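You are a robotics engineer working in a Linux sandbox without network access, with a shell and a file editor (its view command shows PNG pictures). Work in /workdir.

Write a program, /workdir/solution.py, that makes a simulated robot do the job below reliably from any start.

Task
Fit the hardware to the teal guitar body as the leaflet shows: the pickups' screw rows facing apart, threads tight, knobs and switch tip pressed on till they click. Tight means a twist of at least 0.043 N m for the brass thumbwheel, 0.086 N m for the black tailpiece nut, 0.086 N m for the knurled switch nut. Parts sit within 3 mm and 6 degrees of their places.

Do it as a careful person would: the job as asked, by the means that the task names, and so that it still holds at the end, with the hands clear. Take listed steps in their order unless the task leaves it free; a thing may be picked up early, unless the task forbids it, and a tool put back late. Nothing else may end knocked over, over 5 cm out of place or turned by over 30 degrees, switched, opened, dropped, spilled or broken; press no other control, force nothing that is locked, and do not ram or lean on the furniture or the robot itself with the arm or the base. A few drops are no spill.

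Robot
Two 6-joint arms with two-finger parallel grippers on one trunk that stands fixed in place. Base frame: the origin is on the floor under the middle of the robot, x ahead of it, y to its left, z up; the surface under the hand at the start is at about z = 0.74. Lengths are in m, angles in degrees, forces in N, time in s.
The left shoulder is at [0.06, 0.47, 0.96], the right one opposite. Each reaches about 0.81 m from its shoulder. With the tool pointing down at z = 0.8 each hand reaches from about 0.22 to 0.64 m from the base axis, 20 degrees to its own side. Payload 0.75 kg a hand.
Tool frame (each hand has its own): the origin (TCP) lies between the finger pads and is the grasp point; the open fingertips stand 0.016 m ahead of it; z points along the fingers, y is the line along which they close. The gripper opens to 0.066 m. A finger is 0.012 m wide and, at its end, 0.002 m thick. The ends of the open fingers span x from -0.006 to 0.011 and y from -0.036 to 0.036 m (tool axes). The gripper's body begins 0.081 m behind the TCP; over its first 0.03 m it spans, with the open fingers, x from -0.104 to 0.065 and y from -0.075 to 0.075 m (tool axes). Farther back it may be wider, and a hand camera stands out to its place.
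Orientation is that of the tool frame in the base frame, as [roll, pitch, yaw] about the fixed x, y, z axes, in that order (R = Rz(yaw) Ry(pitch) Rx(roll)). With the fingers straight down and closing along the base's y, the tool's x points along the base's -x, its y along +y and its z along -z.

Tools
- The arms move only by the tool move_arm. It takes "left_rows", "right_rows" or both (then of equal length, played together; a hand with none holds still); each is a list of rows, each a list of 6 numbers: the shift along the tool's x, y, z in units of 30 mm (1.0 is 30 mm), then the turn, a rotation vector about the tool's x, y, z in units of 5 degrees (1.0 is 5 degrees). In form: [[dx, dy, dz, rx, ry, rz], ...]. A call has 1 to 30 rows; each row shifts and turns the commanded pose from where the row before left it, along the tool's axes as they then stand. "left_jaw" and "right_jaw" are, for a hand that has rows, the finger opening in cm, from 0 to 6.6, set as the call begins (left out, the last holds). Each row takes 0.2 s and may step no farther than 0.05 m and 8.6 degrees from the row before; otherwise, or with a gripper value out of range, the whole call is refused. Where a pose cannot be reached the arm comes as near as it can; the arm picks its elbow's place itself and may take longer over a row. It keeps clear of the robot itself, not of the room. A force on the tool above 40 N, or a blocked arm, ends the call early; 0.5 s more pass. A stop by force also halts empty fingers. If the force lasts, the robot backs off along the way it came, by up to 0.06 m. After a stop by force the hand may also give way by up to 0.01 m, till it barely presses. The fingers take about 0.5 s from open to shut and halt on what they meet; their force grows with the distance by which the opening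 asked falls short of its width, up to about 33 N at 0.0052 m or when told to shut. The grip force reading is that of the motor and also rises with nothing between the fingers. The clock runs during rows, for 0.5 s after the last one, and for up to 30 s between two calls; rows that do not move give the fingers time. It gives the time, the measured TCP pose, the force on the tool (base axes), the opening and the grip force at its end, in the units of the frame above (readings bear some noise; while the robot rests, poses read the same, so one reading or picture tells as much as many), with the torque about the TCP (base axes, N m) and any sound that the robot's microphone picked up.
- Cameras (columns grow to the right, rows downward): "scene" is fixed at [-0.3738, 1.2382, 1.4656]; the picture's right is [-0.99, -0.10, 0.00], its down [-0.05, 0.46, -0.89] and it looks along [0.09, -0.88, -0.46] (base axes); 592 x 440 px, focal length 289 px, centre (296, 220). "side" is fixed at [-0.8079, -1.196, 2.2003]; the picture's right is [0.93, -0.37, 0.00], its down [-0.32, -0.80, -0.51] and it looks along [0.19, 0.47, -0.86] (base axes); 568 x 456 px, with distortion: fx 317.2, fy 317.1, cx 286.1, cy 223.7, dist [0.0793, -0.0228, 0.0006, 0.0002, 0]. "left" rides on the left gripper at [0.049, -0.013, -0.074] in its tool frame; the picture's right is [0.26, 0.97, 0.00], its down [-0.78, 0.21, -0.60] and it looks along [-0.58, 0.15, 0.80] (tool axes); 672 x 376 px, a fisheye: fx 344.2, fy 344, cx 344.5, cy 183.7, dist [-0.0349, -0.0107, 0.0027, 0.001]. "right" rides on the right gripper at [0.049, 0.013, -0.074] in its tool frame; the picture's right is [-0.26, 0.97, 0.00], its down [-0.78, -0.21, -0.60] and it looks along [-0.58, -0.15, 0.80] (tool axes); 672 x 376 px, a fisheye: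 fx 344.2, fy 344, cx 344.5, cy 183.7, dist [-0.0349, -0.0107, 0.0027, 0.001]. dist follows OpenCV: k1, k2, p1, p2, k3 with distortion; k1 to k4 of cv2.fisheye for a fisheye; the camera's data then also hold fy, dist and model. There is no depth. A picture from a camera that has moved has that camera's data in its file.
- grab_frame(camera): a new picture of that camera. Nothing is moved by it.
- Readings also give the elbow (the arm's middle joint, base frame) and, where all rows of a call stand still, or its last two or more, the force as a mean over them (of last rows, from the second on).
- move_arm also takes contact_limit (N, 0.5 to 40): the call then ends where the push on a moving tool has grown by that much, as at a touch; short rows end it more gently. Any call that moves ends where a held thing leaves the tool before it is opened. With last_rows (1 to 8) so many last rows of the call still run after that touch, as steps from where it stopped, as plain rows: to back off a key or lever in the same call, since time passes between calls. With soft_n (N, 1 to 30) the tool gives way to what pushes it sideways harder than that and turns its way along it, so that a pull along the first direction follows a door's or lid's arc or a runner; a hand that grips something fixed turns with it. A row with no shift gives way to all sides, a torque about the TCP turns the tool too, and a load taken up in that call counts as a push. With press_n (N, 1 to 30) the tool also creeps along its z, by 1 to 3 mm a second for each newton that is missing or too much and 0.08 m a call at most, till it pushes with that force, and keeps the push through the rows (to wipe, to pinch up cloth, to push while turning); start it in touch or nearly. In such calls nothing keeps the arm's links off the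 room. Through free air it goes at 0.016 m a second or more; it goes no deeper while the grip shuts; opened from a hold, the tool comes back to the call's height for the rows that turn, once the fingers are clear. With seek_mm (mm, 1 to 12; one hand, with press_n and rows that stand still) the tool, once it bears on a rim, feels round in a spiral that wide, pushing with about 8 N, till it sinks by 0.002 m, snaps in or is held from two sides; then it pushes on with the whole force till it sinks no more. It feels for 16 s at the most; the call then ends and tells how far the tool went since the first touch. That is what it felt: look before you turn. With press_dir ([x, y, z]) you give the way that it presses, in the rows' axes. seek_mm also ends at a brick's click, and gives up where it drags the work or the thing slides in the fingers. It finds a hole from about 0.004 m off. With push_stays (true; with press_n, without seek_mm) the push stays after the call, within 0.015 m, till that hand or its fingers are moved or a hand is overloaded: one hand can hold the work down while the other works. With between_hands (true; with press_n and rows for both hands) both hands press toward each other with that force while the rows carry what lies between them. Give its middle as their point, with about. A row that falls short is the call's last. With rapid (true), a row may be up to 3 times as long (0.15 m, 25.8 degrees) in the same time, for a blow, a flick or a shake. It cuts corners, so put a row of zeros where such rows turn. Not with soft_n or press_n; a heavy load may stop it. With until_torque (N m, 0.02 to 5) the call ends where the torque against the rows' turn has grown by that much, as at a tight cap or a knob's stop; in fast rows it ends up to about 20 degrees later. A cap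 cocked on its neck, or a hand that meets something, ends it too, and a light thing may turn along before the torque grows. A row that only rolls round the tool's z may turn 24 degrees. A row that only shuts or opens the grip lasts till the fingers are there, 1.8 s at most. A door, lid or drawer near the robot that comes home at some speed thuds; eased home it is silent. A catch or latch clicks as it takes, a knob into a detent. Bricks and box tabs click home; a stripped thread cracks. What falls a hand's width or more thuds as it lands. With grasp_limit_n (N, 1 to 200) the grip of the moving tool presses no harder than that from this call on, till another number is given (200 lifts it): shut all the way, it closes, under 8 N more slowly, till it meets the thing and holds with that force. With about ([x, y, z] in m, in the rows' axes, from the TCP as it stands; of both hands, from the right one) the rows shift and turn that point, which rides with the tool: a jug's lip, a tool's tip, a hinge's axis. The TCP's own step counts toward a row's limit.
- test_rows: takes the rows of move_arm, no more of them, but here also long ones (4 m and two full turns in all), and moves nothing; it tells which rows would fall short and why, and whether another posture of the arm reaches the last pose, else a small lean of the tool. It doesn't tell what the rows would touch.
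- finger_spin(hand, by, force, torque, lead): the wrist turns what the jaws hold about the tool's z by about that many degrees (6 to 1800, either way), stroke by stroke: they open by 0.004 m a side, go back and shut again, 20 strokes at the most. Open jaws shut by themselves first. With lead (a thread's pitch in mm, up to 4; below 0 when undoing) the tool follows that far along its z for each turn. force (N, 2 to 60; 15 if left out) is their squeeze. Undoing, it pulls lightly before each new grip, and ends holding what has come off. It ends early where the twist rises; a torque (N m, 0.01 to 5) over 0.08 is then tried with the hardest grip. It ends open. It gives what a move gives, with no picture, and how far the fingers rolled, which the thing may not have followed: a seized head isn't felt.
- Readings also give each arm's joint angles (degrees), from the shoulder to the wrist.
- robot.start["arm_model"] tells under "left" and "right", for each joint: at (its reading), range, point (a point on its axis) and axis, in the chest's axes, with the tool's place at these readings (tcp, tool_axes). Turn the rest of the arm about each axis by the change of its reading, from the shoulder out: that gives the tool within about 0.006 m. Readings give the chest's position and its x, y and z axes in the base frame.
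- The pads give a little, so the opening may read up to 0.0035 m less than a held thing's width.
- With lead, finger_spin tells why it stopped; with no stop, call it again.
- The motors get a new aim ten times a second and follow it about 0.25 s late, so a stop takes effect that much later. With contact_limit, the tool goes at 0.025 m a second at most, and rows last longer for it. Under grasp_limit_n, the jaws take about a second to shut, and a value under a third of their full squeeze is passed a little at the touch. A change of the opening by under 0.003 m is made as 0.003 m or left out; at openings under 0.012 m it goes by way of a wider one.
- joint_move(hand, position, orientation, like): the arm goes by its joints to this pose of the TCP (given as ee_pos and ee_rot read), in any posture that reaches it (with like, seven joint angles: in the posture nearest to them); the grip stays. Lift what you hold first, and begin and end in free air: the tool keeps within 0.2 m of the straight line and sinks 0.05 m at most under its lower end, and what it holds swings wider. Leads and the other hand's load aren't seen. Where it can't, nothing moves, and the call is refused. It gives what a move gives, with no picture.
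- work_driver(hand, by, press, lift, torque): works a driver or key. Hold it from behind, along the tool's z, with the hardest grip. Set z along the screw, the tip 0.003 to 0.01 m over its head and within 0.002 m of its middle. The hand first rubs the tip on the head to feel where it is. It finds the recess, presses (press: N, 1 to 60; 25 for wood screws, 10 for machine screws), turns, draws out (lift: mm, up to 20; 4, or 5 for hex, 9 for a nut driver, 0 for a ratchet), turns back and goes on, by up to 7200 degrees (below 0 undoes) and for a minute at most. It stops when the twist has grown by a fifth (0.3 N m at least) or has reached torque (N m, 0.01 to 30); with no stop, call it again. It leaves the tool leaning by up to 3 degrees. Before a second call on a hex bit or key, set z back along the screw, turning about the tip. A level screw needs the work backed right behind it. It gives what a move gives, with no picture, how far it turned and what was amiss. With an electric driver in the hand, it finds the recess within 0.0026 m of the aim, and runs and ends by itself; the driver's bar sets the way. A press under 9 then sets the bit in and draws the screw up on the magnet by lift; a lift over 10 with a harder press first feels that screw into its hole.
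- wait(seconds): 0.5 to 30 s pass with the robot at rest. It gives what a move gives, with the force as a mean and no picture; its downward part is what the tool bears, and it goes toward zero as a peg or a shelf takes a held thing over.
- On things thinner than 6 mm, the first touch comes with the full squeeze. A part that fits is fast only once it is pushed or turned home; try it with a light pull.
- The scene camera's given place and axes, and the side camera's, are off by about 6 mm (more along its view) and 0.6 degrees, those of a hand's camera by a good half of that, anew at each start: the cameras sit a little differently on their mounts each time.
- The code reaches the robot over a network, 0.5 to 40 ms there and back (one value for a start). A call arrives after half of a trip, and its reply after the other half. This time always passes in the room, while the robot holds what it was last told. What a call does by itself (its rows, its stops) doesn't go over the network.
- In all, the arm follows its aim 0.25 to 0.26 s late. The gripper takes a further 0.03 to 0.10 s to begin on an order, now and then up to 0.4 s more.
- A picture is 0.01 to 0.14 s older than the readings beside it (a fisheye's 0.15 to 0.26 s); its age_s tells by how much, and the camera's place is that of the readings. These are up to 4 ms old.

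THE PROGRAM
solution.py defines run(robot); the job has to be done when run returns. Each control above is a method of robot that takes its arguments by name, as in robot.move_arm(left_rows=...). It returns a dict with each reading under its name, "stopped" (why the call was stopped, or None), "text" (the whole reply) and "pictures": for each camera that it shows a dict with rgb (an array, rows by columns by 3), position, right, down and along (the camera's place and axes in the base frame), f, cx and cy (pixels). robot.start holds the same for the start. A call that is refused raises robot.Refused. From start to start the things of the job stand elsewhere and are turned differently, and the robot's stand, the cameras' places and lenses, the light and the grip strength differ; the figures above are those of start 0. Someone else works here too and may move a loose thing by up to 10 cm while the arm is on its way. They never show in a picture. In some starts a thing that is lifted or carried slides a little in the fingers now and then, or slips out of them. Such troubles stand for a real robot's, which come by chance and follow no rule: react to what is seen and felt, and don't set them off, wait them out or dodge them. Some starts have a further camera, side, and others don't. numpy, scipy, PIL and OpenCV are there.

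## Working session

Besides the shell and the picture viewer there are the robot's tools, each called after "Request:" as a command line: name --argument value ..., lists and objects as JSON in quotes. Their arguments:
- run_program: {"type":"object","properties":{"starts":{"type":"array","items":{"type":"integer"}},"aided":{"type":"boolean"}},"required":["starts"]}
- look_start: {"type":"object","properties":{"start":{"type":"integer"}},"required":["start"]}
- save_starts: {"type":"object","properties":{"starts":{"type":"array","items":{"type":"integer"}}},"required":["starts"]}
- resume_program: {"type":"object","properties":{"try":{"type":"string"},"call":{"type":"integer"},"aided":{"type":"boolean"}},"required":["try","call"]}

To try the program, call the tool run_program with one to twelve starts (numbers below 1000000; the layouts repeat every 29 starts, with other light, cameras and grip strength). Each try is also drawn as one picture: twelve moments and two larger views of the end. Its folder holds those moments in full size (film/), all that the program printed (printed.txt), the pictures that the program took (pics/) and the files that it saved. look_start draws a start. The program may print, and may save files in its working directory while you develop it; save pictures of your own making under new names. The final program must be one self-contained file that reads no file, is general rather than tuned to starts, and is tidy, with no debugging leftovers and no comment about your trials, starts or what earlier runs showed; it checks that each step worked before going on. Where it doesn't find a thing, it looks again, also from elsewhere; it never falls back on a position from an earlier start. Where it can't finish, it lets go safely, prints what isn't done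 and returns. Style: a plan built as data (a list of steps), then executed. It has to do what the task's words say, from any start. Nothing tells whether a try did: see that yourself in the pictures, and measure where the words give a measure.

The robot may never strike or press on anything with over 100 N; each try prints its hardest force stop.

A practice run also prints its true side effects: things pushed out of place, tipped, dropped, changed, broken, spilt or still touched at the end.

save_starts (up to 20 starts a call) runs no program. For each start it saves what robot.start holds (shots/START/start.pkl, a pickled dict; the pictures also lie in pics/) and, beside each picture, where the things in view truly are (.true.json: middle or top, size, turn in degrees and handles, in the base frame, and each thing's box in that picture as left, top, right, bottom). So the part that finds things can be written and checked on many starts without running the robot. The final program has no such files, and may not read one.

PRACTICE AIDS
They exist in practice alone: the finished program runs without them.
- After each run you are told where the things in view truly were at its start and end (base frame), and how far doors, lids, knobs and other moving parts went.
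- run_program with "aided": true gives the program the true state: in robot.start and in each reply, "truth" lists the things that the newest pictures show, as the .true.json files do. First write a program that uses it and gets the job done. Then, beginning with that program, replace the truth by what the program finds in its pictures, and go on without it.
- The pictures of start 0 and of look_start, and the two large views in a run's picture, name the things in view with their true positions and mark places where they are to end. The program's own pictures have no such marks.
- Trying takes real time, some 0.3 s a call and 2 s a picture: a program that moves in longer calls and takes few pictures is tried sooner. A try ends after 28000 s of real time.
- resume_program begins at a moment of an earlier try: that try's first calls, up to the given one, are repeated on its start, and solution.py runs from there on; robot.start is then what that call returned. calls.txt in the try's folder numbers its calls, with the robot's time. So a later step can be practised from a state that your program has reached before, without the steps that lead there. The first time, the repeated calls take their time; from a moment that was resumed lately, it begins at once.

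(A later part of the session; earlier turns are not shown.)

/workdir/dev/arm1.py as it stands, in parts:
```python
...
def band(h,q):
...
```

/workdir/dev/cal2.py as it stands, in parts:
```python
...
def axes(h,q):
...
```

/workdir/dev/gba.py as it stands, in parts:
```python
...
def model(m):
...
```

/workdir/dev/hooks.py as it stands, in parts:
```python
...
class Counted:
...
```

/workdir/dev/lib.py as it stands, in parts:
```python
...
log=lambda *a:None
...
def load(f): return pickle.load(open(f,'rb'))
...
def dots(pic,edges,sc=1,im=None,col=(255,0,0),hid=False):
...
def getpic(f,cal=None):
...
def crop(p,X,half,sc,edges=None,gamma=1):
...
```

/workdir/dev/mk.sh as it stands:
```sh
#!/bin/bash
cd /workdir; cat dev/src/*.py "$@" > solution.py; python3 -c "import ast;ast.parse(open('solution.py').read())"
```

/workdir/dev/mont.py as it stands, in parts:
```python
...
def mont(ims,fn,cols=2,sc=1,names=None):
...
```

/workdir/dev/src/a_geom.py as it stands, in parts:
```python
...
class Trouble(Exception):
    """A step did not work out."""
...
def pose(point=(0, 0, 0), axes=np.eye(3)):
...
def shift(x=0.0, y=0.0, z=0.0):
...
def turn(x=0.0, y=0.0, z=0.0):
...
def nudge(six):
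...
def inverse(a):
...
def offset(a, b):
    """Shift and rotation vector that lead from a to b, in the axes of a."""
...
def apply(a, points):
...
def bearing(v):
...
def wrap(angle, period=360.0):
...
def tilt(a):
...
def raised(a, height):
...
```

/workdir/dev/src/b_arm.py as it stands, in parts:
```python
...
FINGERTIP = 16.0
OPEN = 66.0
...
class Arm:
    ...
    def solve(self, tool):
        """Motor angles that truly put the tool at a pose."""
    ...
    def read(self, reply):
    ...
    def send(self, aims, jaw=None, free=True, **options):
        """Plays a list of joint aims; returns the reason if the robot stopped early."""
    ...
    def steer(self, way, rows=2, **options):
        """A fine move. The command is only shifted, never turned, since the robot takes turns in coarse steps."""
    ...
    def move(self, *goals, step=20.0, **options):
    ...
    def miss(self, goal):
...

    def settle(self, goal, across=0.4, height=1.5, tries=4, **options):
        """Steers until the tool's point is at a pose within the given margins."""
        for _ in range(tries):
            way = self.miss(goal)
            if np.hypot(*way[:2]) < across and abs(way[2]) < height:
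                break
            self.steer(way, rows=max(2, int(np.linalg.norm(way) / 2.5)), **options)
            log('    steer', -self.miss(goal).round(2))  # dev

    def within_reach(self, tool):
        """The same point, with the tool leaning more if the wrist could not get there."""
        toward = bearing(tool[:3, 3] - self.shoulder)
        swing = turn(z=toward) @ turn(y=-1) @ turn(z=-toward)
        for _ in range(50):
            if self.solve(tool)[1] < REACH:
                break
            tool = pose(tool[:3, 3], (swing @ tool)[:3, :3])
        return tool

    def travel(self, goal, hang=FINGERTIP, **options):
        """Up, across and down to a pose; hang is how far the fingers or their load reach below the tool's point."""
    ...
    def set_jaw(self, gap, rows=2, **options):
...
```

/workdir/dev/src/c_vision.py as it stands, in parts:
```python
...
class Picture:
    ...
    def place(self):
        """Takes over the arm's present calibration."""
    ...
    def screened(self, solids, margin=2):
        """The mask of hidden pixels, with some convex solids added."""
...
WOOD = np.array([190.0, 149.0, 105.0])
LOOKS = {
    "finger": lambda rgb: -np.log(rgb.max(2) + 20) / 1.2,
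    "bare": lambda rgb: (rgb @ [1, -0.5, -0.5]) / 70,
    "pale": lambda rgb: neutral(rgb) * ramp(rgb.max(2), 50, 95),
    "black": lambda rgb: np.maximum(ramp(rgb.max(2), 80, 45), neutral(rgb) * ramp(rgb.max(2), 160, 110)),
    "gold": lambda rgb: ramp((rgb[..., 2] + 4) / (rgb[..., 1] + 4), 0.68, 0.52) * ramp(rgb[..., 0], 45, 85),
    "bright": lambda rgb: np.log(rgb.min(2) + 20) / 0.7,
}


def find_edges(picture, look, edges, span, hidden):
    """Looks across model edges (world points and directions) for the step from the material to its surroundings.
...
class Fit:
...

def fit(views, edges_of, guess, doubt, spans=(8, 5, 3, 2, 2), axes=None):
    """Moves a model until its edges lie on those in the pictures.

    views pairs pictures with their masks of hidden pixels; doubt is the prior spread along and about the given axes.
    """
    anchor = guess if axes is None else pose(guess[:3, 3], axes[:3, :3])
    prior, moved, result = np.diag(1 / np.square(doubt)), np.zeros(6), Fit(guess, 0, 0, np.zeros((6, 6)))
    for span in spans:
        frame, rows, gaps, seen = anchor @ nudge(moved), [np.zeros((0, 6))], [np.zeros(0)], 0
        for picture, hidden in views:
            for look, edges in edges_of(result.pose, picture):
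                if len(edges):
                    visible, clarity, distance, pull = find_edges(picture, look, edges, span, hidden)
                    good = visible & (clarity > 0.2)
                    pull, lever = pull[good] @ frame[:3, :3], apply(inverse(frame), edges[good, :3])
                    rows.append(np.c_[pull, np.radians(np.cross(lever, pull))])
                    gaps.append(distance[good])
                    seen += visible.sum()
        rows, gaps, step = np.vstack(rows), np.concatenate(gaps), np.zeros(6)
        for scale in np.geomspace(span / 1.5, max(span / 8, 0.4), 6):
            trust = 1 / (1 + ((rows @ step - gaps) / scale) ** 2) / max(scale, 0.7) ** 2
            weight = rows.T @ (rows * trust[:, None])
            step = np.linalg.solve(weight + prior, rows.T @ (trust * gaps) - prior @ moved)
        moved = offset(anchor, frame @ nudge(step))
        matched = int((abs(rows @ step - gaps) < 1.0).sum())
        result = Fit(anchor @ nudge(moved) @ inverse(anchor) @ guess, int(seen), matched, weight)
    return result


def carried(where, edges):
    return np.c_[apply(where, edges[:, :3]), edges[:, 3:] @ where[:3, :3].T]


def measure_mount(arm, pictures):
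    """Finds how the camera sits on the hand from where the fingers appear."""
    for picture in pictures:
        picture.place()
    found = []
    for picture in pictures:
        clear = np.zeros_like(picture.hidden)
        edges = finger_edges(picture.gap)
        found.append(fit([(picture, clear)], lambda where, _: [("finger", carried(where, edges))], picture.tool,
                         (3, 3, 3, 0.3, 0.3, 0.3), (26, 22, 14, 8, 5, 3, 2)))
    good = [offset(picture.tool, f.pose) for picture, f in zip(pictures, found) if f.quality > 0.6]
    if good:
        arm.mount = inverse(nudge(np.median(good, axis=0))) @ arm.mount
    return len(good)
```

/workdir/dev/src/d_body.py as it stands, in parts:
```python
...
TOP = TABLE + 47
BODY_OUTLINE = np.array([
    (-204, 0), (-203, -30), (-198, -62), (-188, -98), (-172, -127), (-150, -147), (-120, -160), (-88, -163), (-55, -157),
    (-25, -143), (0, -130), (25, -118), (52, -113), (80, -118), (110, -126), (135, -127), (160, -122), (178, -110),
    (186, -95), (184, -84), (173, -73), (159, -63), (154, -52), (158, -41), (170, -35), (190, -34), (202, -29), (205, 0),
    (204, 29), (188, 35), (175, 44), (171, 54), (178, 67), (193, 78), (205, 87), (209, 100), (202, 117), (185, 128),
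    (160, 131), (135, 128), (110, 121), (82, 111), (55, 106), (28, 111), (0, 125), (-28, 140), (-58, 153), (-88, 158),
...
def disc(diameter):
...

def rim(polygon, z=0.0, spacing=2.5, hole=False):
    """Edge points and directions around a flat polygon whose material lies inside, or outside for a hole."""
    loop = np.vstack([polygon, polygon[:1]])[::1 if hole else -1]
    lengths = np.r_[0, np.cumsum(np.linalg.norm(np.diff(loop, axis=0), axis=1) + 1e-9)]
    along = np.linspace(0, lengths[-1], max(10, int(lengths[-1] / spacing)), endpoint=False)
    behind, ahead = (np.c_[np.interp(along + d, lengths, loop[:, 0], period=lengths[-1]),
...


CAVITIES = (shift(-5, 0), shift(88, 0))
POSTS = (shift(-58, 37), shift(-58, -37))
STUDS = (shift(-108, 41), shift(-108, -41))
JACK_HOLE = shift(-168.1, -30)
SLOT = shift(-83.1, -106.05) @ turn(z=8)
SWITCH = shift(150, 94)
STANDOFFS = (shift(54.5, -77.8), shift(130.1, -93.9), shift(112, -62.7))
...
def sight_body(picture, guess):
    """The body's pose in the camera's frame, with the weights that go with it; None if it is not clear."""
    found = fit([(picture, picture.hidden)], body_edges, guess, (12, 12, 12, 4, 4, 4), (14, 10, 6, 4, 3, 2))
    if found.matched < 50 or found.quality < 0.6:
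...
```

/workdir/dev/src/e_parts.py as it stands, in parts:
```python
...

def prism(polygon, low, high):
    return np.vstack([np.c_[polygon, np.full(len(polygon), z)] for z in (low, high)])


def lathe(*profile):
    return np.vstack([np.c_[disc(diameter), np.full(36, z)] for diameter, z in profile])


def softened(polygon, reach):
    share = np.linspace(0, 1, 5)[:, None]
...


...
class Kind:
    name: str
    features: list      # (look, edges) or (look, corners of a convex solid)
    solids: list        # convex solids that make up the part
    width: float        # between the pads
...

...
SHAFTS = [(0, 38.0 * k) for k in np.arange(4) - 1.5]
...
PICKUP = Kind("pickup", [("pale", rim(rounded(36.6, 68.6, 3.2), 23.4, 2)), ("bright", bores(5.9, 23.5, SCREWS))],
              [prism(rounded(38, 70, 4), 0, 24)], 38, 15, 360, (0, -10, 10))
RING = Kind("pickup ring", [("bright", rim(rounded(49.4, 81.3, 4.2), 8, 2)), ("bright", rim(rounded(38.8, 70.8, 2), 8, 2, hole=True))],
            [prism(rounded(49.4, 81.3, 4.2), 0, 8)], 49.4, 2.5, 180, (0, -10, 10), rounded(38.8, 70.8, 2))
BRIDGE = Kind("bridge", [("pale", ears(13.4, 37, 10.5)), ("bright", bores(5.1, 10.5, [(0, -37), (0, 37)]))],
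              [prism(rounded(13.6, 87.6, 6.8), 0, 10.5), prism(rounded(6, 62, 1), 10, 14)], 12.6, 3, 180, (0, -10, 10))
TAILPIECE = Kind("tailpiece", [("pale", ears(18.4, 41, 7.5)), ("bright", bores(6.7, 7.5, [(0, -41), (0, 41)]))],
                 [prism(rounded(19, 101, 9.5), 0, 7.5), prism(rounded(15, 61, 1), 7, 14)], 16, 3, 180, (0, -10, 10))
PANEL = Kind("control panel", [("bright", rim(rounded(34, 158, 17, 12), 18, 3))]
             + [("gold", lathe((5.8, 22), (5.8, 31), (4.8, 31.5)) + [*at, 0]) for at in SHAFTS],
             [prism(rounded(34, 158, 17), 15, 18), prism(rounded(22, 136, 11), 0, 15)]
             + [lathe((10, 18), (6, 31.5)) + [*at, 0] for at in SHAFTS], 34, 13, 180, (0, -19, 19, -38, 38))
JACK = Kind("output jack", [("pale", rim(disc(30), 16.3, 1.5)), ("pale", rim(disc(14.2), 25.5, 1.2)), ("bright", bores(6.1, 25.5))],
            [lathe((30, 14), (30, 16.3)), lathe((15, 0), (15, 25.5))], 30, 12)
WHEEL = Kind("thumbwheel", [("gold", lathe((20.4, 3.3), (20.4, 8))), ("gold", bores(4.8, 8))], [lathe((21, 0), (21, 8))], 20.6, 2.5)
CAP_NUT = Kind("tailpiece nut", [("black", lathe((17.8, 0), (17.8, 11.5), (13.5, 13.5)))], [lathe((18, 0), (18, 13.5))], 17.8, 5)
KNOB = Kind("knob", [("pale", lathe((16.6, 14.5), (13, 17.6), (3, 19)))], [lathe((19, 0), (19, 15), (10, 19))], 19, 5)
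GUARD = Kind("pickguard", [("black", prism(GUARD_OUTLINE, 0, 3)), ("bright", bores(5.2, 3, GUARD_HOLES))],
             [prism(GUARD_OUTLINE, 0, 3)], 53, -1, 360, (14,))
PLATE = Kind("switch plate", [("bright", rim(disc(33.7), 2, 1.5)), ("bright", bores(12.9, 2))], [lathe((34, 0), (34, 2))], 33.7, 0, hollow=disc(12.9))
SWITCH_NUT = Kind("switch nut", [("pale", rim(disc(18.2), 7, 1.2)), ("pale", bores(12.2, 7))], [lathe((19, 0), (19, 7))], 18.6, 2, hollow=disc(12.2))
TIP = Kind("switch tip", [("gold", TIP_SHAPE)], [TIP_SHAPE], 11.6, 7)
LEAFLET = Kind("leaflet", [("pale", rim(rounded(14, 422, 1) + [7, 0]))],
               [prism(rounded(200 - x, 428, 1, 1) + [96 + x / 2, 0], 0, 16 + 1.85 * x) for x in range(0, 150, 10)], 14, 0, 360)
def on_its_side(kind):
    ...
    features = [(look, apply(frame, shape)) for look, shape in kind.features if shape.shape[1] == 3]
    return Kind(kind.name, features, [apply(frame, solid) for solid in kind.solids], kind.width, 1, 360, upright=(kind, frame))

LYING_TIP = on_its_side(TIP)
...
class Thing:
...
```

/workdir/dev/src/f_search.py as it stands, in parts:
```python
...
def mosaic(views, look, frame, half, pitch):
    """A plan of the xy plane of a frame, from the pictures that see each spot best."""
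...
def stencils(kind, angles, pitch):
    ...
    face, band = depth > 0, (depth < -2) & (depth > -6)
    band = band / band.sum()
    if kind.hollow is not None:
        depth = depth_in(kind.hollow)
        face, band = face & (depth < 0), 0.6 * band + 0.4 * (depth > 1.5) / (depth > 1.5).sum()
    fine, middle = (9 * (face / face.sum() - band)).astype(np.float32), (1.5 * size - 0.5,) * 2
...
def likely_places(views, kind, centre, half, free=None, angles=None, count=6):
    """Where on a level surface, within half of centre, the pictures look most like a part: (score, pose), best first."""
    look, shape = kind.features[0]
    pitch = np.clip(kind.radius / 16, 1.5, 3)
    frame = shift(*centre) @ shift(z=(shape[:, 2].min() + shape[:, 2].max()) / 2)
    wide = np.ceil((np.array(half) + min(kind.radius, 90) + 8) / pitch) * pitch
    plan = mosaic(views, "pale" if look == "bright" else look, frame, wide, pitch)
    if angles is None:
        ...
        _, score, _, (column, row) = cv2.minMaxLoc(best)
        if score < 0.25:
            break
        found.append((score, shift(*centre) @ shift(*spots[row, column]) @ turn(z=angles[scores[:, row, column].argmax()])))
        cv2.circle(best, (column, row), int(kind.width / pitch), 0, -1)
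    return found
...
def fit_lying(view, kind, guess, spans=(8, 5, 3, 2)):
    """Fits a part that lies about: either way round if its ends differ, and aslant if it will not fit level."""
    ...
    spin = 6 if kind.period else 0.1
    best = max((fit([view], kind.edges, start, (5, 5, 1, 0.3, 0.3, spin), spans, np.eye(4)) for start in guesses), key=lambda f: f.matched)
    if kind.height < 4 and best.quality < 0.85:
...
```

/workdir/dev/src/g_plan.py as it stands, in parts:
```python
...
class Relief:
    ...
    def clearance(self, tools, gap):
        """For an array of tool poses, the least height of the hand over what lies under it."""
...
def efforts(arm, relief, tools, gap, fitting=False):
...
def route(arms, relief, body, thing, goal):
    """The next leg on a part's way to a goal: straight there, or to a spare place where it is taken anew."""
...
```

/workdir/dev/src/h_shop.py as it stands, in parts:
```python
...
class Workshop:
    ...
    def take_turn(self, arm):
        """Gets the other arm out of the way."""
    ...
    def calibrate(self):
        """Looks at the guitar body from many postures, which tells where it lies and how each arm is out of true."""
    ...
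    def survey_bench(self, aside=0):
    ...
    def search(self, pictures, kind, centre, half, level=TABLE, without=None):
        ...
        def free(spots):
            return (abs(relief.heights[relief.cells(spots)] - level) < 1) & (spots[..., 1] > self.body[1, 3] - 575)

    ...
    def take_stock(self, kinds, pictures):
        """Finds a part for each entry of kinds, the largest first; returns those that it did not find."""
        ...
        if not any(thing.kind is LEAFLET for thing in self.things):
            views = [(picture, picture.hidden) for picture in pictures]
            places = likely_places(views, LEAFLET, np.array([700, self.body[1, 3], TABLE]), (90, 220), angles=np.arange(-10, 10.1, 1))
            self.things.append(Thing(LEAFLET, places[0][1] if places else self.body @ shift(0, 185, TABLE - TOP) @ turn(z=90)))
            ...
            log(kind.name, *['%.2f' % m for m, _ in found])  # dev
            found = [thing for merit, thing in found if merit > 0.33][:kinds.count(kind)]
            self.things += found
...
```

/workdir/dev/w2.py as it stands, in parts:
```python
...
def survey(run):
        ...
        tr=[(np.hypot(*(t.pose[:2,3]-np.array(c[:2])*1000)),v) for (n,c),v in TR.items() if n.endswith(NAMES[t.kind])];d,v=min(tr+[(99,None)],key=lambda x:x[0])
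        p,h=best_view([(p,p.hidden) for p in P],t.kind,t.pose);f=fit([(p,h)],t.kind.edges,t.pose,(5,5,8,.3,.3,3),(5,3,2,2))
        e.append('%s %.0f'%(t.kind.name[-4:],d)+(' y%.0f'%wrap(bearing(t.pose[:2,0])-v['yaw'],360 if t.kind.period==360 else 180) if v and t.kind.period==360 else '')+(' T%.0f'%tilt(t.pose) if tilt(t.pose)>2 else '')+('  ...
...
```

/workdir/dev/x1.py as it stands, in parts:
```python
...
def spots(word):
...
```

View /workdir/pics/a.png

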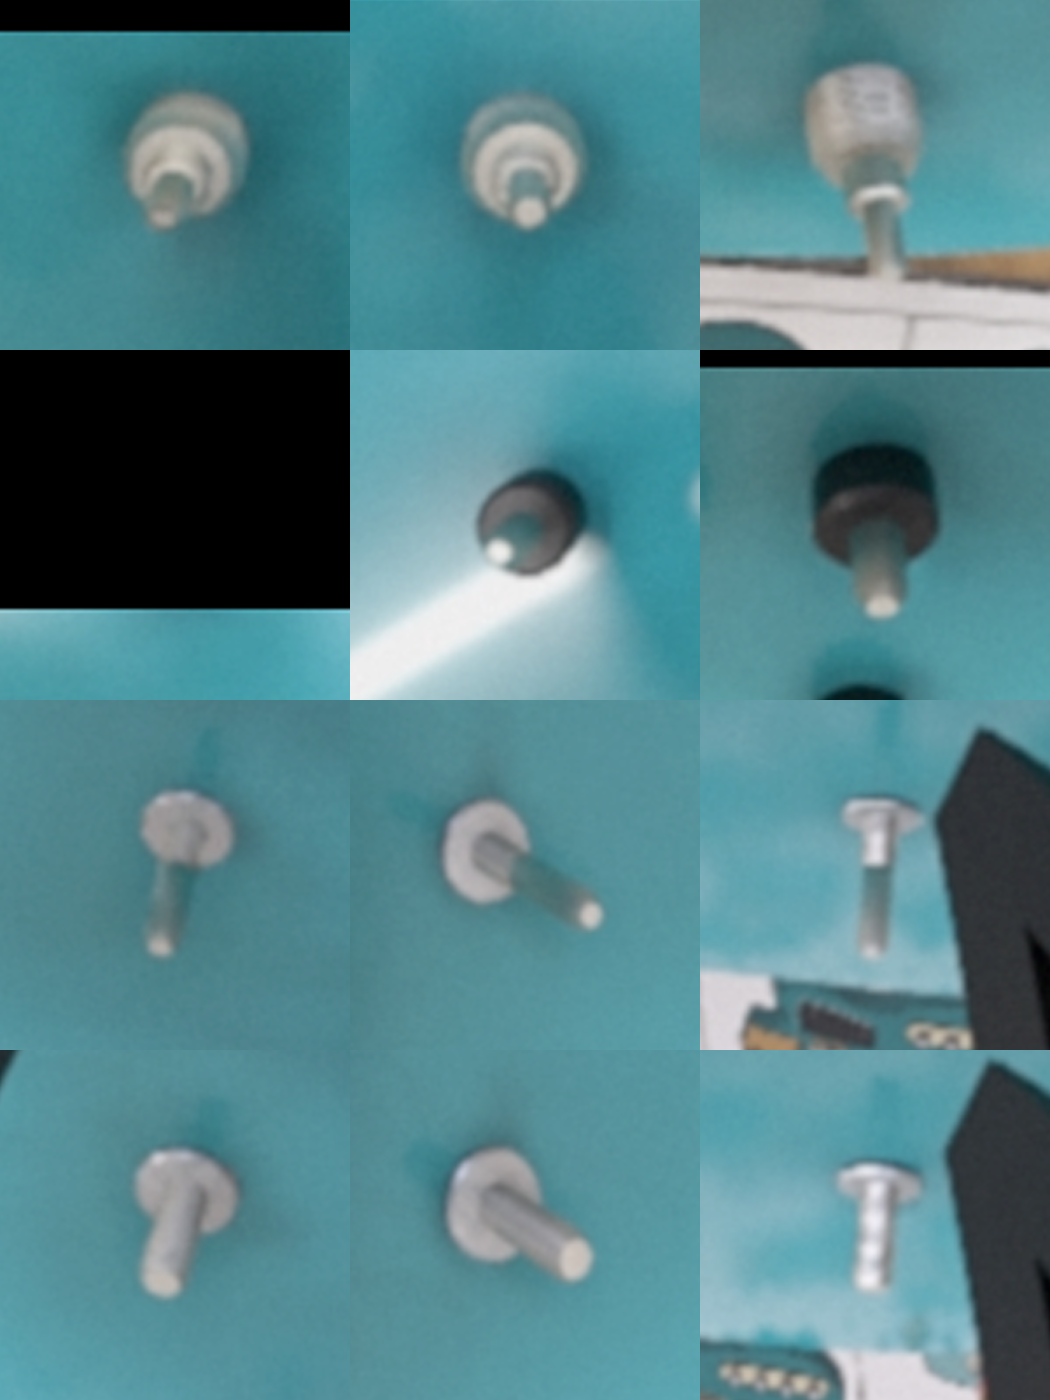

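```bash
cd /workdir; python3 - <<'E'
# fit: per-view models and a common edge bias
p='dev/src/c_vision.py';s=open(p).read()
i=s.index('def fit(views');j=s.index('def carried')
s=s[:i]+'''def fit(views, guess, doubt, spans=(8, 5, 3, 2, 2), axes=None):
    """Moves a model until its edges lie on those in the pictures; the edges may all stand out a little, as under glare.

    views lists (picture, mask of hidden pixels, function that gives the edges); doubt is the prior spread along and about axes.
    """
    anchor = guess if axes is None else pose(guess[:3, 3], axes[:3, :3])
    prior, moved, result = np.diag(1 / np.square([*doubt, 0.3])), np.zeros(7), Fit(guess, 0, 0, np.zeros((6, 6)))
    for span in spans:
        frame, rows, gaps, seen = anchor @ nudge(moved[:6]), [np.zeros((0, 7))], [np.zeros(0)], 0
        for picture, hidden, edges_of in views:
            for look, edges in edges_of(result.pose, picture):
                if len(edges):
                    visible, clarity, distance, pull = find_edges(picture, look, edges, span, hidden)
                    good = visible & (clarity > 0.2)
                    pull, lever = pull[good] @ frame[:3, :3], apply(inverse(frame), edges[good, :3])
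                    rows.append(np.c_[pull, np.radians(np.cross(lever, pull)), np.ones(len(pull))])
                    gaps.append(distance[good])
                    seen += visible.sum()
        rows, gaps, step = np.vstack(rows), np.concatenate(gaps), np.zeros(7)
        for scale in np.geomspace(span / 1.5, max(span / 8, 0.4), 6):
            trust = 1 / (1 + ((rows @ step - gaps) / scale) ** 2) / max(scale, 0.7) ** 2
            weight = rows.T @ (rows * trust[:, None])
            step = np.linalg.solve(weight + prior + np.diag([0] * 6 + [50 * (span > 3)]), rows.T @ (trust * gaps) - prior @ moved)
        moved[:6] = offset(anchor, frame @ nudge(step[:6]))
        matched = int((abs(rows @ step - gaps) < 1.0).sum())
        result = Fit(anchor @ nudge(moved[:6]) @ inverse(anchor) @ guess, int(seen), matched, weight[:6, :6])
    return result


'''+s[j:]
s=s.replace('''fit([(picture, clear)], lambda where, _: [("finger", carried(where, edges))], picture.tool,''','''fit([(picture, clear, lambda where, _: [("finger", carried(where, edges))])], picture.tool,''')
s=s.replace('''    "bright": lambda rgb: np.log(rgb.min(2) + 20) / 0.7,
''','''    "bright": lambda rgb: np.log(rgb.min(2) + 20) / 0.7,
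    "mixed": lambda rgb: np.max([LOOKS[name](rgb) for name in ("pale", "black", "gold")], axis=0),
''')
open(p,'w').write(s)

p='dev/src/d_body.py';s=open(p).read()
s=s.replace("fit([(picture, picture.hidden)], body_edges, guess,","fit([(picture, picture.hidden, body_edges)], guess,")
s=s.replace('''def rim(polygon''','''def prism(polygon, low, high):
    return np.vstack([np.c_[polygon, np.full(len(polygon), z)] for z in (low, high)])


def lathe(*profile):
    return np.vstack([np.c_[disc(diameter), np.full(36, z)] for diameter, z in profile])


def rim(polygon''')
open(p,'w').write(s)

p='dev/src/e_parts.py';s=open(p).read()
i=s.index('def prism');j=s.index('def softened');s=s[:i]+s[j:]
s=s.replace('''    name: str
    features''','''    name: str
    colour: str         # the look of the part as a whole
    features''')
for n,c in(("pickup","pale"),("pickup ring","pale"),("bridge","mixed"),("tailpiece","pale"),("control panel","pale"),("output jack","pale"),("thumbwheel","gold"),("tailpiece nut","black"),("knob","pale"),("pickguard","black"),("switch plate","pale"),("switch nut","pale"),("switch tip","gold"),("leaflet","pale")):
    assert f'Kind("{n}", [' in s;s=s.replace(f'Kind("{n}", [',f'Kind("{n}", "{c}", [')
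s=s.replace("Kind(kind.name, features","Kind(kind.name, kind.colour, features")
open(p,'w').write(s)

p='dev/src/f_search.py';s=open(p).read()
s=s.replace("    look, shape = kind.features[0]\n","    shape = kind.features[0][1]\n").replace('''mosaic(views, "pale" if look == "bright" else look,''','mosaic(views, kind.colour,')
s=s.replace("fit([view], kind.edges, start,","fit([(*view, kind.edges)], start,").replace("count=6","count=8")
open(p,'w').write(s)

p='dev/src/b_arm.py';s=open(p).read()
i=s.index('    def settle');j=s.index('    def within_reach')
s=s[:i]+'''    def settle(self, goal, across=0.4, height=1.5, tries=4):
        """Steers until the tool's point is at a pose within the given margins, unless something is in the way."""
        for _ in range(tries):
            way = self.miss(goal)
            if np.hypot(*way[:2]) < across and abs(way[2]) < height:
                break
            self.steer(way, rows=max(2, int(np.linalg.norm(way) / 3)))
            log('      steer', -self.miss(goal).round(2))  # dev
            if self.miss(goal)[2] < min(-3, 0.5 * way[2]):
                break

'''+s[j:]
open(p,'w').write(s)

p='dev/src/h_shop.py';s=open(p).read()
s=s.replace('''(spots[..., 1] > self.body[1, 3] - 575)''','''(abs(spots[..., 1] - self.body[1, 3] + 70) < 505)''')
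s=s.replace('''            views = [(picture, picture.hidden) for picture in pictures]
            places''','''            views = [(picture, picture.screened([apply(self.body, prism(BODY_OUTLINE, -40, 0))])) for picture in pictures]
            places''')
s+='''
    def screens(self, level, without=None):
        """The solids of the known things that reach above a level."""
        return [solid for thing in self.things if thing is not without for solid in thing.solids if solid[:, 2].max() > level]

    def view_of(self, picture, thing):
        lowest = min(apply(thing.pose, shape[:, :3])[:, 2].max() for _, shape in thing.kind.features)
        return picture, picture.screened(self.screens(lowest + 0.5, thing))

    def locate_body(self, picture, focus):
        """Brings the body's pose up to date, most exactly at a point on it; large flat parts that are fitted serve as landmarks."""
        views = [(picture, picture.screened(self.screens(TOP), 4), body_edges)]
        for thing in self.things:
            if thing.fitted and thing.kind in (RING, PANEL):
                seat = inverse(self.body) @ thing.pose
                views.append((*self.view_of(picture, thing), lambda where, _, kind=thing.kind, seat=seat: kind.edges(where @ seat, picture)))
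        found = fit(views, self.body, (2, 2, 0.8, 0.15, 0.15, 0.6), (10, 6, 4, 3, 2))
        log('    body', offset(self.body, found.pose), found.matched, found.seen)  # dev
        if found.matched < 25 or found.quality < 0.5:
            return False
        point, level = apply(inverse(self.body), focus), turn(z=bearing(found.pose[:2, 0]))
        x, y, z = apply(found.pose, point) - apply(level, point)
        picture.arm.base[2] += TOP - z
        picture.place()
        self.move_body(shift(x, y, TOP) @ level)
        return True

    def move_body(self, body):
        for thing in self.things:
            if thing.aboard and thing.held is None:
                thing.pose = body @ inverse(self.body) @ thing.pose
        self.body = body
'''
open(p,'w').write(s)
E
sed -i 's/fit(\[(p,h)\],t.kind.edges,/fit([(p,h,t.kind.edges)],/' dev/w2.py
cat > dev/w7.py <<'E'
from lib import *
cal=load('runs/010_start0/cal.pkl');B=cal['body'];ims=[]
# measure standoffs and switch bushing against the landmarks
for nm,at,k in [('so%d'%i,a,Kind('s','black',[('black',lathe((10.6,0),(10.6,5.8)))],[],0,0)) for i,a in enumerate(STANDOFFS)]+[('sw',SWITCH,Kind('s','pale',[('bare',lathe((11.6,0),(11.6,10)))],[],0,0))]:
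  for f in sorted(glob.glob('runs/010_start0/*r_cal.pkl')+glob.glob('runs/010_start0/08[3-8]*.pkl')):
    p=getpic(f,cal);p.arm.tint=WOOD/[169,133,96];b=fit([(p,p.hidden,body_edges)],B,(3,3,3,1,1,1)).pose
    r=fit([(p,p.hidden,k.edges)],b@at,(2,2,.01,.01,.01,.01))
    if r.seen>15 and np.linalg.norm(p.camera[:3,3]-r.pose[:3,3])<190:print(nm,f[-14:],offset(b@at,r.pose)[:2],r.matched,r.seen)
E
python3 dev/w7.py; python3 dev/w2.py runs/017_start{19,27}
```

```text
so0 0/010r_cal.pkl [ 0.49 -0.54] 25 29
so0 0/012r_cal.pkl [ 0.45 -0.69] 27 28
so0 0/016r_cal.pkl [0.53 0.03] 27 28
so0 086r_stand.pkl [-0.07 -0.24] 29 31
so0 087r_stand.pkl [0.29 0.15] 24 24
so0 088r_stand.pkl [-0.58  0.33] 26 27
so1 0/011r_cal.pkl [ 0.17 -0.23] 25 25
so1 0/016r_cal.pkl [0.48 0.11] 16 18
so1 087r_stand.pkl [0.37 0.05] 30 34
so1 088r_stand.pkl [-0.34  0.46] 38 43
so2 0/011r_cal.pkl [ 0.34 -0.4 ] 27 27
so2 0/016r_cal.pkl [0.49 0.07] 26 26
so2 086r_stand.pkl [-0.22 -0.08] 25 26
so2 087r_stand.pkl [0.26 0.03] 34 34
so2 088r_stand.pkl [-0.56  0.6 ] 33 33
sw 83r_switch.pkl [ 0.3  -0.27] 24 43
sw 84r_switch.pkl [-0.17 -0.78] 26 42
sw 85r_switch.pkl [ 0.62 -0.24] 29 44
runs/017_start19 27s ['bridge']  panel .81 .34 .29 .14 .12 .06 .03 .00 | kguard .83 .36 .28 .27 .24 .23 .21 .15 | lpiece .86 .61 .15 .09 .07 .03 .01 .01 | p ring .85 .84 .06 .02 | bridge .18 .13 .13 .13 .12 .12 .12 .09 | pickup .75 .72 .06 .06 .06 .01 .00 .00 |  plate .56 .19 .10 | t jack .66 .10 .09 .06 .05 .04 .00 .00 | bwheel .76 .63 .21 | ch tip .87 .18 .18 .16 .08 | knob .76 .74 .62 .57 .28 .10 .06 .03 | ch nut .66 .12 .11 .08 .07 .01 | ce nut .81 .79 .14 .11 .07 .07 .06 .03
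    [721. -33.] anel 4 z1.8, uard 2 y-90, iece 7 z0.7, ring 5 z1.3, ring 6 z0.7, ckup 8 y-1, ckup 5 y0, late 4 T19 z3.4, jack 5, heel 5, heel 5,  tip 4 y89, knob 4, knob 4, knob 4, knob 4,  nut 4,  nut 4,  nut 3
runs/017_start27 25s ['tailpiece']  panel .84 .35 .29 .21 .10 .01 .01 .00 | kguard .74 .31 .30 .30 .30 .23 .21 .20 | lpiece .09 .02 .02 .02 .02 .01 .01 .01 | p ring .78 .77 .04 .03 | bridge .69 .16 .15 .14 .12 .12 .07 .07 | pickup .74 .57 .11 .10 .06 .06 .05 .00 |  plate .84 .28 .27 .22 .18 | t jack .64 .12 .11 .08 .07 .07 .05 .03 | bwheel .69 .67 .16 .09 | ch tip .75 .33 .15 .14 .11 .07 | knob .76 .74 .73 .62 .42 .18 .11 .10 | ch nut .85 .23 .10 .07 .07 .07 .03 | ce nut .84 .78 .12 .12 .11 .07 .05 .00
    [676. -24.] anel 10 z0.6, uard 10 y-90, ring 6 z1.8, ring 6 z2.1, idge 6 z0.7, ckup 8 y0, ckup 5 y-1, late 13 z2.6, jack 8, heel 9, heel 12,  tip 99, knob 9, knob 9, knob 9, knob 8,  nut 10,  nut 11,  nut 10
```

```bash
cd /workdir; cat > dev/w5.py <<'E'
from w2 import *
ims=[]
B,P,TR=survey('runs/017_start27');V=[(p,p.screened([apply(B,prism(BODY_OUTLINE,-40,0))])) for p in P]
print([(round(s,2),T[:2,3],bearing(T[:2,0])) for s,T in likely_places(V,LEAFLET,np.array([700,B[1,3],740]),(90,220),angles=np.arange(-10,10.1,1))])
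a=mosaic(V,'pale',shift(700,B[1,3],740),(200,320),1.5).T[::-1,::-1]
B,P,TR=survey('runs/017_start19');V=[(p,p.hidden) for p in P]
print([(round(s,2),T[:2,3],bearing(T[:2,0])) for s,T in likely_places(V,BRIDGE,np.array([690,360,740.]),(60,60))])
b=mosaic(V,'mixed',shift(600,300,750),(200,320),1.5).T[::-1,::-1]
cv2.imwrite('pics/a.png',np.hstack([a,b])*255)
E
python3 dev/w5.py
```

```text
[]
[(0.62, array([695.48, 362.74]), np.float64(165.0)), (0.51, array([692.74, 351.79]), np.float64(165.0)), (0.44, array([698.21, 373.69]), np.float64(165.0)), (0.44, array([690.  , 340.84]), np.float64(165.0)), (0.41, array([700.95, 384.64]), np.float64(165.0)), (0.35, array([747.49, 417.49]), np.float64(90.0)), (0.35, array([687.26, 329.89]), np.float64(165.0)), (0.35, array([703.69, 395.59]), np.float64(165.0))][ WARN:0@5.355] global loadsave.cpp:1063 imwrite_ Unsupported depth image for selected encoder is fallbacked to CV_8U.
```

View /workdir/pics/a.png

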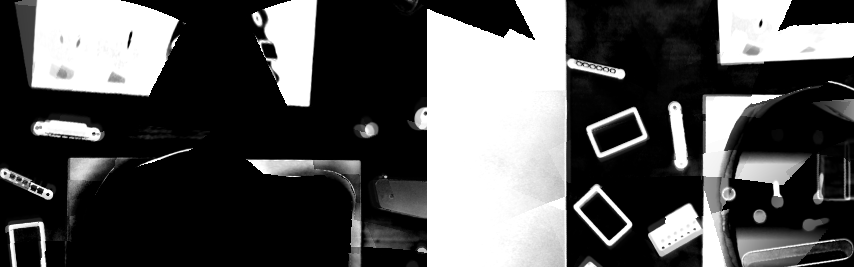

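```bash
cd /workdir; python3 - <<'E'
p='dev/src/f_search.py';s=open(p).read()
s=s.replace("    band = band / band.sum()\n","    band = band / band.sum() * (1 if kind is LEAFLET else 1.5)\n").replace("0.6 * band + 0.4 *","0.7 * band + 0.4 *")
s=s.replace("if score < 0.25:","if score < 0.12:").replace("int(kind.width / pitch), 0, -1)","int(max(kind.width, 0.8 * kind.radius) / pitch), 0, -1)").replace("count=8","count=7")
open(p,'w').write(s)
p='dev/src/h_shop.py';s=open(p).read()
s=s.replace("if merit > 0.33]","if merit > 0.3]")
open(p,'w').write(s)
E
cat > dev/src/i_hands.py <<'E'
# ---------------------------------------------------------------- handling

class Lost(Trouble):
    """The part is not where it was thought to be."""


class Fitter(Workshop):
    """Moves parts about and fits them."""

    def nearest_alike(self, kind, place, model):
        """Of the poses in which a part looks as at place, the one nearest to model."""
        angle = bearing((inverse(place) @ model)[:2, 0])
        return place @ turn(z=angle - wrap(angle, kind.period) if kind.period else angle)

    def inspect(self, arm, thing, tool):
        """Looks at a part from a little behind a pose of the tool and corrects the part's pose."""
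        arm.travel(arm.within_reach(tool @ shift(x=15, z=-55)), jaw=OPEN, rest=1)
        picture = self.look(arm)
        if thing.aboard:
            self.locate_body(picture, thing.pose[:3, 3])
        found = fit_lying(self.view_of(picture, thing), thing.kind, thing.pose, (20, 14, 8, 5, 3, 2))
        note('inspect', picture, thing.kind, thing.pose, found)  # dev
        if found.quality < 0.45:
            raise Lost(f"the {thing.kind.name} is not where it was")
        thing.pose = found.pose

    def pick(self, thing, leg):
        arm, kind = leg.arm, thing.kind
        tool = self.nearest_alike(kind, thing.pose, leg.start) @ leg.grasp
        relief = self.relief(thing)
        span = np.ptp(apply(inverse(leg.grasp), kind.corners)[:, 1]) if leg.rough else kind.width
        gap = next((span + spare for spare in (16, 12) if relief.clearance(tool, span + spare + 4) > -0.6), span + 8)
        above = tool @ shift(z=kind.grip - kind.height - 5)
        arm.move(above, jaw=gap, step=12)
        arm.settle(above, across=1.5, height=4, tries=2)
        arm.settle(tool, across=1.0, height=0.7)
        log('    at', offset(tool, arm.tool), state(arm))  # dev
        if arm.miss(tool)[2] < -3:
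            arm.move(above, step=8)
            raise Lost(f"the fingers did not get around the {kind.name}")
        arm.set_jaw(0, 5, grasp_limit_n=200)
        held = inverse(leg.grasp)
        held[[0, 2], 3] += (inverse(arm.tool) @ tool)[[0, 2], 3]
        log('    shut', offset(tool, arm.tool), state(arm))  # dev
        if not self.gripping(arm, kind):
            arm.move(above, jaw=gap, step=8)
            raise Lost(f"the fingers missed the {kind.name}")
        thing.held = held

    def gripping(self, arm, kind):
        return kind.width - 5 < arm.gap < kind.width + 4

    def hang(self, thing):
        return max(apply(thing.held, thing.kind.corners)[:, 2].max(), FINGERTIP)

    def hover(self, arm, thing, place, height):
        """Carries a part to some height over a place, given in the body's frame, and sees how it lies in the fingers."""
        arm.travel(raised(self.body @ place, height) @ inverse(thing.held), self.hang(thing), rest=1)
        picture = self.look(arm)
        thing.pose = picture.tool @ thing.held
        if not self.locate_body(picture, (self.body @ place)[:3, 3]):
            raise Trouble("the body is not where it was")
        kind = thing.kind
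        found = fit([(picture, picture.hidden, kind.edges)], picture.tool @ thing.held,
                    (1.5, 0.3, 0.7, 0.4, 1.5, 0.6) if kind.period else (1.5, 0.3, 0.5, 0.2, 0.4, 0.1), (10, 6, 4, 3, 2), picture.tool)
        note('in hand', picture, kind, picture.tool @ thing.held, found, picture.tool)  # dev
        if found.quality > 0.45:
            thing.held = inverse(picture.tool) @ found.pose

    def height(self, arm, thing, place):
        return (arm.tool @ thing.held)[2, 3] - (self.body @ place)[2, 3]

    def insert(self, arm, thing, place, entry, floor):
        """Lowers a held part past the height at which it enters its place, down to floor."""
        def at(height):
            return raised(self.body @ place, height) @ inverse(thing.held)

        arm.move(at(entry + 6), step=6)
        arm.settle(at(entry + 2), across=0.4, height=1.0)
        log('    over', offset(self.body @ place, arm.tool @ thing.held), state(arm))  # dev
        deep = max(entry - 4, floor)
        arm.settle(at(deep), across=1.0, height=1.0, tries=2)
        log('    in', offset(self.body @ place, arm.tool @ thing.held), state(arm))  # dev
        if self.height(arm, thing, place) > (entry + deep) / 2:
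            self.look(arm)  # dev
            arm.send([arm.aim] * 2, press_n=5, seek_mm=3, press_dir=(-arm.tool[2, :3]).tolist())
            arm.anchor()
            log('    seek', offset(self.body @ place, arm.tool @ thing.held), state(arm))  # dev
        arm.settle(at(floor), across=2.0, height=0.7, tries=2)
        log('    down', offset(self.body @ place, arm.tool @ thing.held), state(arm))  # dev

    def release(self, arm, thing, place):
        """Lets go, backs off and looks how the part lies."""
        kind, tool = thing.kind, arm.tool
        arm.set_jaw(kind.width + 7, 3)
        thing.held, thing.pose, thing.aboard = None, self.body @ place, True
        arm.move(tool @ shift(z=kind.grip - kind.height - 6), step=5)
        arm.move(arm.within_reach(tool @ shift(x=15, z=-55)), jaw=OPEN, rest=1)
        picture = self.look(arm)
        self.locate_body(picture, thing.pose[:3, 3])
        found = fit([(*self.view_of(picture, thing), kind.edges)], thing.pose, (1, 1, 3, 2, 2, 1.5) if kind.period else (1, 1, 3, 1, 1, 0.1), (12, 8, 5, 3, 2))
        note('released', picture, kind, thing.pose, found)  # dev
        return found

    def deliver(self, thing, seat, entry, floor):
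        """Brings a part to its seat, if need be by way of spare places on the body; returns with the part still in the fingers."""
        for _ in range(8):
            goal = raised(self.body @ seat, floor)
            leg = route(self.arms, self.relief(thing), self.body, thing, goal)
            arm = leg.arm
            log('  leg', arm.name, 'last' if leg.last else 'relay', 'cost %.1f lean %.0f' % (leg.cost, 180 - tilt(leg.start @ leg.grasp)), state(arm))  # dev
            self.take_turn(arm)
            self.inspect(arm, thing, leg.start @ leg.grasp)
            self.pick(thing, leg)
            final = leg.last and not thing.kind.upright
            costs = efforts(arm, self.relief(thing), leg.ends @ leg.grasp, thing.kind.width + 5, final) + leg.extras
            place = inverse(self.body) @ leg.ends[costs.argmin()]
            if final:
                place = raised(place, -floor)
                self.hover(arm, thing, place, entry + 12)
                self.insert(arm, thing, place, entry, floor)
                return arm, place
            self.hover(arm, thing, place, 12)
            arm.move(raised(self.body @ place, 4) @ inverse(thing.held), step=6)
            arm.settle(raised(self.body @ place, -0.5) @ inverse(thing.held), across=3, height=0.8, tries=2)
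            if leg.last:
                thing.kind, frame = thing.kind.upright
                place, thing.held = place @ frame, thing.held @ frame
            self.release(arm, thing, place)
        raise Trouble(f"the {thing.kind.name} could not be brought to its place")
E
cat > dev/src/k_plan.py <<'E'
# ---------------------------------------------------------------- the plan

@dataclass
class Step:
    title: str
    kind: Kind
    seat: np.ndarray    # where the part ends, in the body's frame
    entry: float        # height over the seat at which it starts to enter
    floor: float = 0.0  # height over the seat down to which it slides freely
    torque: float = 0.0
    push: float = 0.0


PANEL_SEAT = SLOT @ turn(z=90) @ shift(z=-15)
PLAN = [
    Step("bridge pickup", PICKUP, CAVITIES[0] @ turn(z=180) @ shift(z=-12), 12),
    Step("neck pickup", PICKUP, CAVITIES[1] @ shift(z=-12), 12),
    *(Step("pickup ring", RING, at, 12) for at in CAVITIES),
    *(Step("thumbwheel", WHEEL, at @ shift(z=1.2), 20, 5.5, torque=0.1) for at in POSTS),
    Step("bridge", BRIDGE, shift(-58, 0, 9.2), 13),
    Step("tailpiece", TAILPIECE, shift(-108, 0, 1.3), 17),
    *(Step("tailpiece nut", CAP_NUT, at @ shift(z=9), 9, 4, torque=0.13) for at in STUDS),
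    Step("output jack", JACK, JACK_HOLE @ shift(z=-14), 14),
    Step("control panel", PANEL, PANEL_SEAT, 15),
    *(Step("knob", KNOB, PANEL_SEAT @ shift(*at, 21), 10, 3, push=25) for at in SHAFTS),
    Step("pickguard", GUARD, shift(93.6, -80.3, 5.8) @ turn(z=-90), 9),
    Step("switch plate", PLATE, SWITCH, 10),
    Step("switch nut", SWITCH_NUT, SWITCH @ shift(z=2), 20, 6, torque=0.13),
    Step("switch tip", LYING_TIP, SWITCH @ shift(z=13), 9, 3, push=20),
]
E
cat >> dev/hooks.py <<'E'
def state(a):
    r=a.reply;x=r['text'].split('chest axes')[1].split('\n',1)[1:] if 'chest axes' in r.get('text','') else ''
    return 't%.0f #%d gap %.1f ff %.0f F %s %s'%(r['t'],CALLS[0],a.gap,r[a.name+'_finger_force'],np.round(r[a.name+'_contact_force']),' '.join(x).replace('\n','; ')[:200])
def note(tag,p,kind,T,f,axes=None):
    e=offset(T,f.pose)
    if axes is not None:R=axes[:3,:3].T@T[:3,:3];e=np.r_[R@e[:3],R@e[3:]]
    log('    %s p%d'%(tag,p.n),kind.name,e.round(1),'%d/%d'%(f.matched,f.seen))
    pickle.dump((kind.name+('L' if kind.upright else ''),f.pose,p.arm.base.copy()),open(f'{p.n:03d}_{tag[:3]}.fit','wb'))
def truth_of(shop,word):
    T=LAST[0].get('truth') or [];b=[t for t in T if 'body' in t['name']]
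    B=shift(b[0]['centre'][0]*1000,b[0]['centre'][1]*1000,TOP)@turn(z=b[0]['yaw']) if b else shop.body
    return [(apply(inverse(B),np.array(t['centre'])*1000).round().tolist(),[round(z*1000-TOP) for z in t['foot_top_z']],t['yaw'],t['tilt']) for t in T if t['name'].endswith(word) and t['centre'][2]>.77]
KINDS_={k.name+('L' if k.upright else ''):k for k in globals().copy().values() if isinstance(k,Kind)}
def save(shop,name):
    pickle.dump(dict(body=shop.body,calls=CALLS[0],count=COUNT[0],arms=[{k:getattr(a,k) for k in('zero','base','mount','tint','aim','sense')} for a in shop.arms],
        things=[(t.kind.name+('L' if t.kind.upright else ''),t.pose,t.aboard,t.fitted,t.held) for t in shop.things]),open(f'state_{name}.pk','wb'));log('== saved',name,'call',CALLS[0])
def restore(shop,f):
    d=pickle.load(open(f,'rb'));shop.body=d['body'];CALLS[0]=d['calls'];COUNT[0]=d['count']
    for a,v in zip(shop.arms,d['arms']):a.__dict__.update(v)
    shop.things=[Thing(KINDS_[n],*r) for n,*r in d['things']]
E
cat > dev/v.py <<'E'
from lib import *
import os
KINDS_={k.name+('L' if k.upright else ''):k for k in globals().copy().values() if isinstance(k,Kind)}
# v.py cols scale run n n n ; scale>=2 crops around the fitted thing
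ims=[];names=[];sc=float(sys.argv[2])
for a in sys.argv[3:]:
    if not a.isdigit():run='runs/'+a;continue
    f=glob.glob('%s/%03d[lr].pkl'%(run,int(a)))[0];p=getpic(f);E=None;X=apply(p.tool,[0,0,12])
    for g in glob.glob('%s/%03d_*.fit'%(run,int(a))):
        n,T,p.arm.base=load(g);p.place();E=np.vstack([e for l,e in KINDS_[n].edges(T,p)])[::2];X=apply(T,[0,0,KINDS_[n].height/2])
    if sc>=1.5:im=crop(p,X,int(180/sc),sc,E)
    else:im=dots(p,E,im=p.d['pic']['rgb'].copy()) if E is not None else p.d['pic']['rgb'].copy()
    ims.append(im);names.append(run[5:]+'/'+a)
mont(ims,'pics/a.png',int(sys.argv[1]),sc if sc<1.5 else 1,names)
E
cat > dev/x3.py <<'E'
def run(robot):
    s=Fitter(Counted(robot));log(os.getcwd());s.calibrate()
    log('missing',[k.name for k in s.take_stock([x.kind for x in PLAN],s.survey_bench())]);save(s,'stock')
    todo={0:[0,1,2,3],1:[7,10,11,16,17],2:[11,12,18],3:[4,5,6]}[int(round(s.body[1,3]/50-.54+.0))%4] if 0 else [0,1,2,3,7,10,11,16,17]
    for i in todo:
        st=PLAN[i];log('STEP',i,st.title);t=min([t for t in s.things if t.kind is st.kind and not t.fitted],key=lambda t:t.pose[0,3])
        try:
            arm,place=s.deliver(t,st.seat,st.entry,st.floor);f=s.release(arm,t,place);t.fitted=True;t.pose=s.body@place;log('  truth',truth_of(s,st.kind.name.split()[-1]))
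        except Trouble as e:
            log('TROUBLE',e)
            for a in s.arms:a.set_jaw(OPEN);a.anchor();a.move(raised(a.tool,40))
            t.held=None
        save(s,i)
E
dev/mk.sh dev/hooks.py dev/x3.py; python3 dev/w2.py runs/017_start{19,27}
```

```text
runs/017_start19 25s []  panel .78 .10 .08 .05 .04 .04 .00 | kguard .82 .33 .32 .29 .19 .15 .12 | lpiece .84 .09 .07 .07 .04 .02 .01 | p ring .82 .82 .08 .08 .04 .03 .03 | bridge .58 .18 .12 .12 .11 .11 .06 | pickup .71 .68 .20 .07 .05 .03 .00 |  plate .54 .14 .07 .05 .02 .01 .01 | t jack .65 .09 .08 .08 .08 .08 .04 | bwheel .74 .62 .21 .03 .03 | ch tip .86 .13 .12 .09 .06 .05 .05 | knob .75 .73 .61 .53 .36 .19 .08 | ch nut .66 .03 .01 | ce nut .77 .73 .09 .08 .05 .05 .05
    [721. -33.] anel 4 z1.8, uard 2 y-90, iece 7 z0.7, ring 5 z1.3, ring 6 z0.7, idge 5 z0.5, ckup 8 y-1, ckup 5 y0, late 4 T19 z3.4, jack 5, heel 5, heel 5,  tip 4 y89, knob 4, knob 4, knob 4, knob 4,  nut 4,  nut 4,  nut 3
runs/017_start27 25s []  panel .81 .16 .12 .09 .04 .01 .00 | kguard .73 .35 .26 .23 .22 .16 .14 | lpiece .62 .12 .09 .08 .08 .06 .01 | p ring .73 .73 .06 .04 .04 .04 .00 | bridge .66 .15 .13 .10 .08 .05 .04 | pickup .72 .48 .26 .24 .06 .05 .04 |  plate .79 .27 .13 .12 .05 .02 .00 | t jack .64 .14 .12 .09 .08 .05 .04 | bwheel .68 .64 .15 .05 .05 .03 .03 | ch tip .72 .24 .11 .11 .10 .10 .07 | knob .75 .71 .71 .59 .42 .42 .06 | ch nut .85 .04 .03 .02 .01 .01 | ce nut .83 .78 .10 .08 .07 .04 .00
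    [754.  40.] anel 10 z0.6, uard 10 y-90, iece 7 z0.9, ring 6 z1.8, ring 6 z2.1, idge 6 z0.7, ckup 8 y0, ckup 5 y-1, late 13 z2.6, jack 8, heel 9, heel 12,  tip 99, knob 9, knob 9, knob 9, knob 8,  nut 10,  nut 11,  nut 10
```

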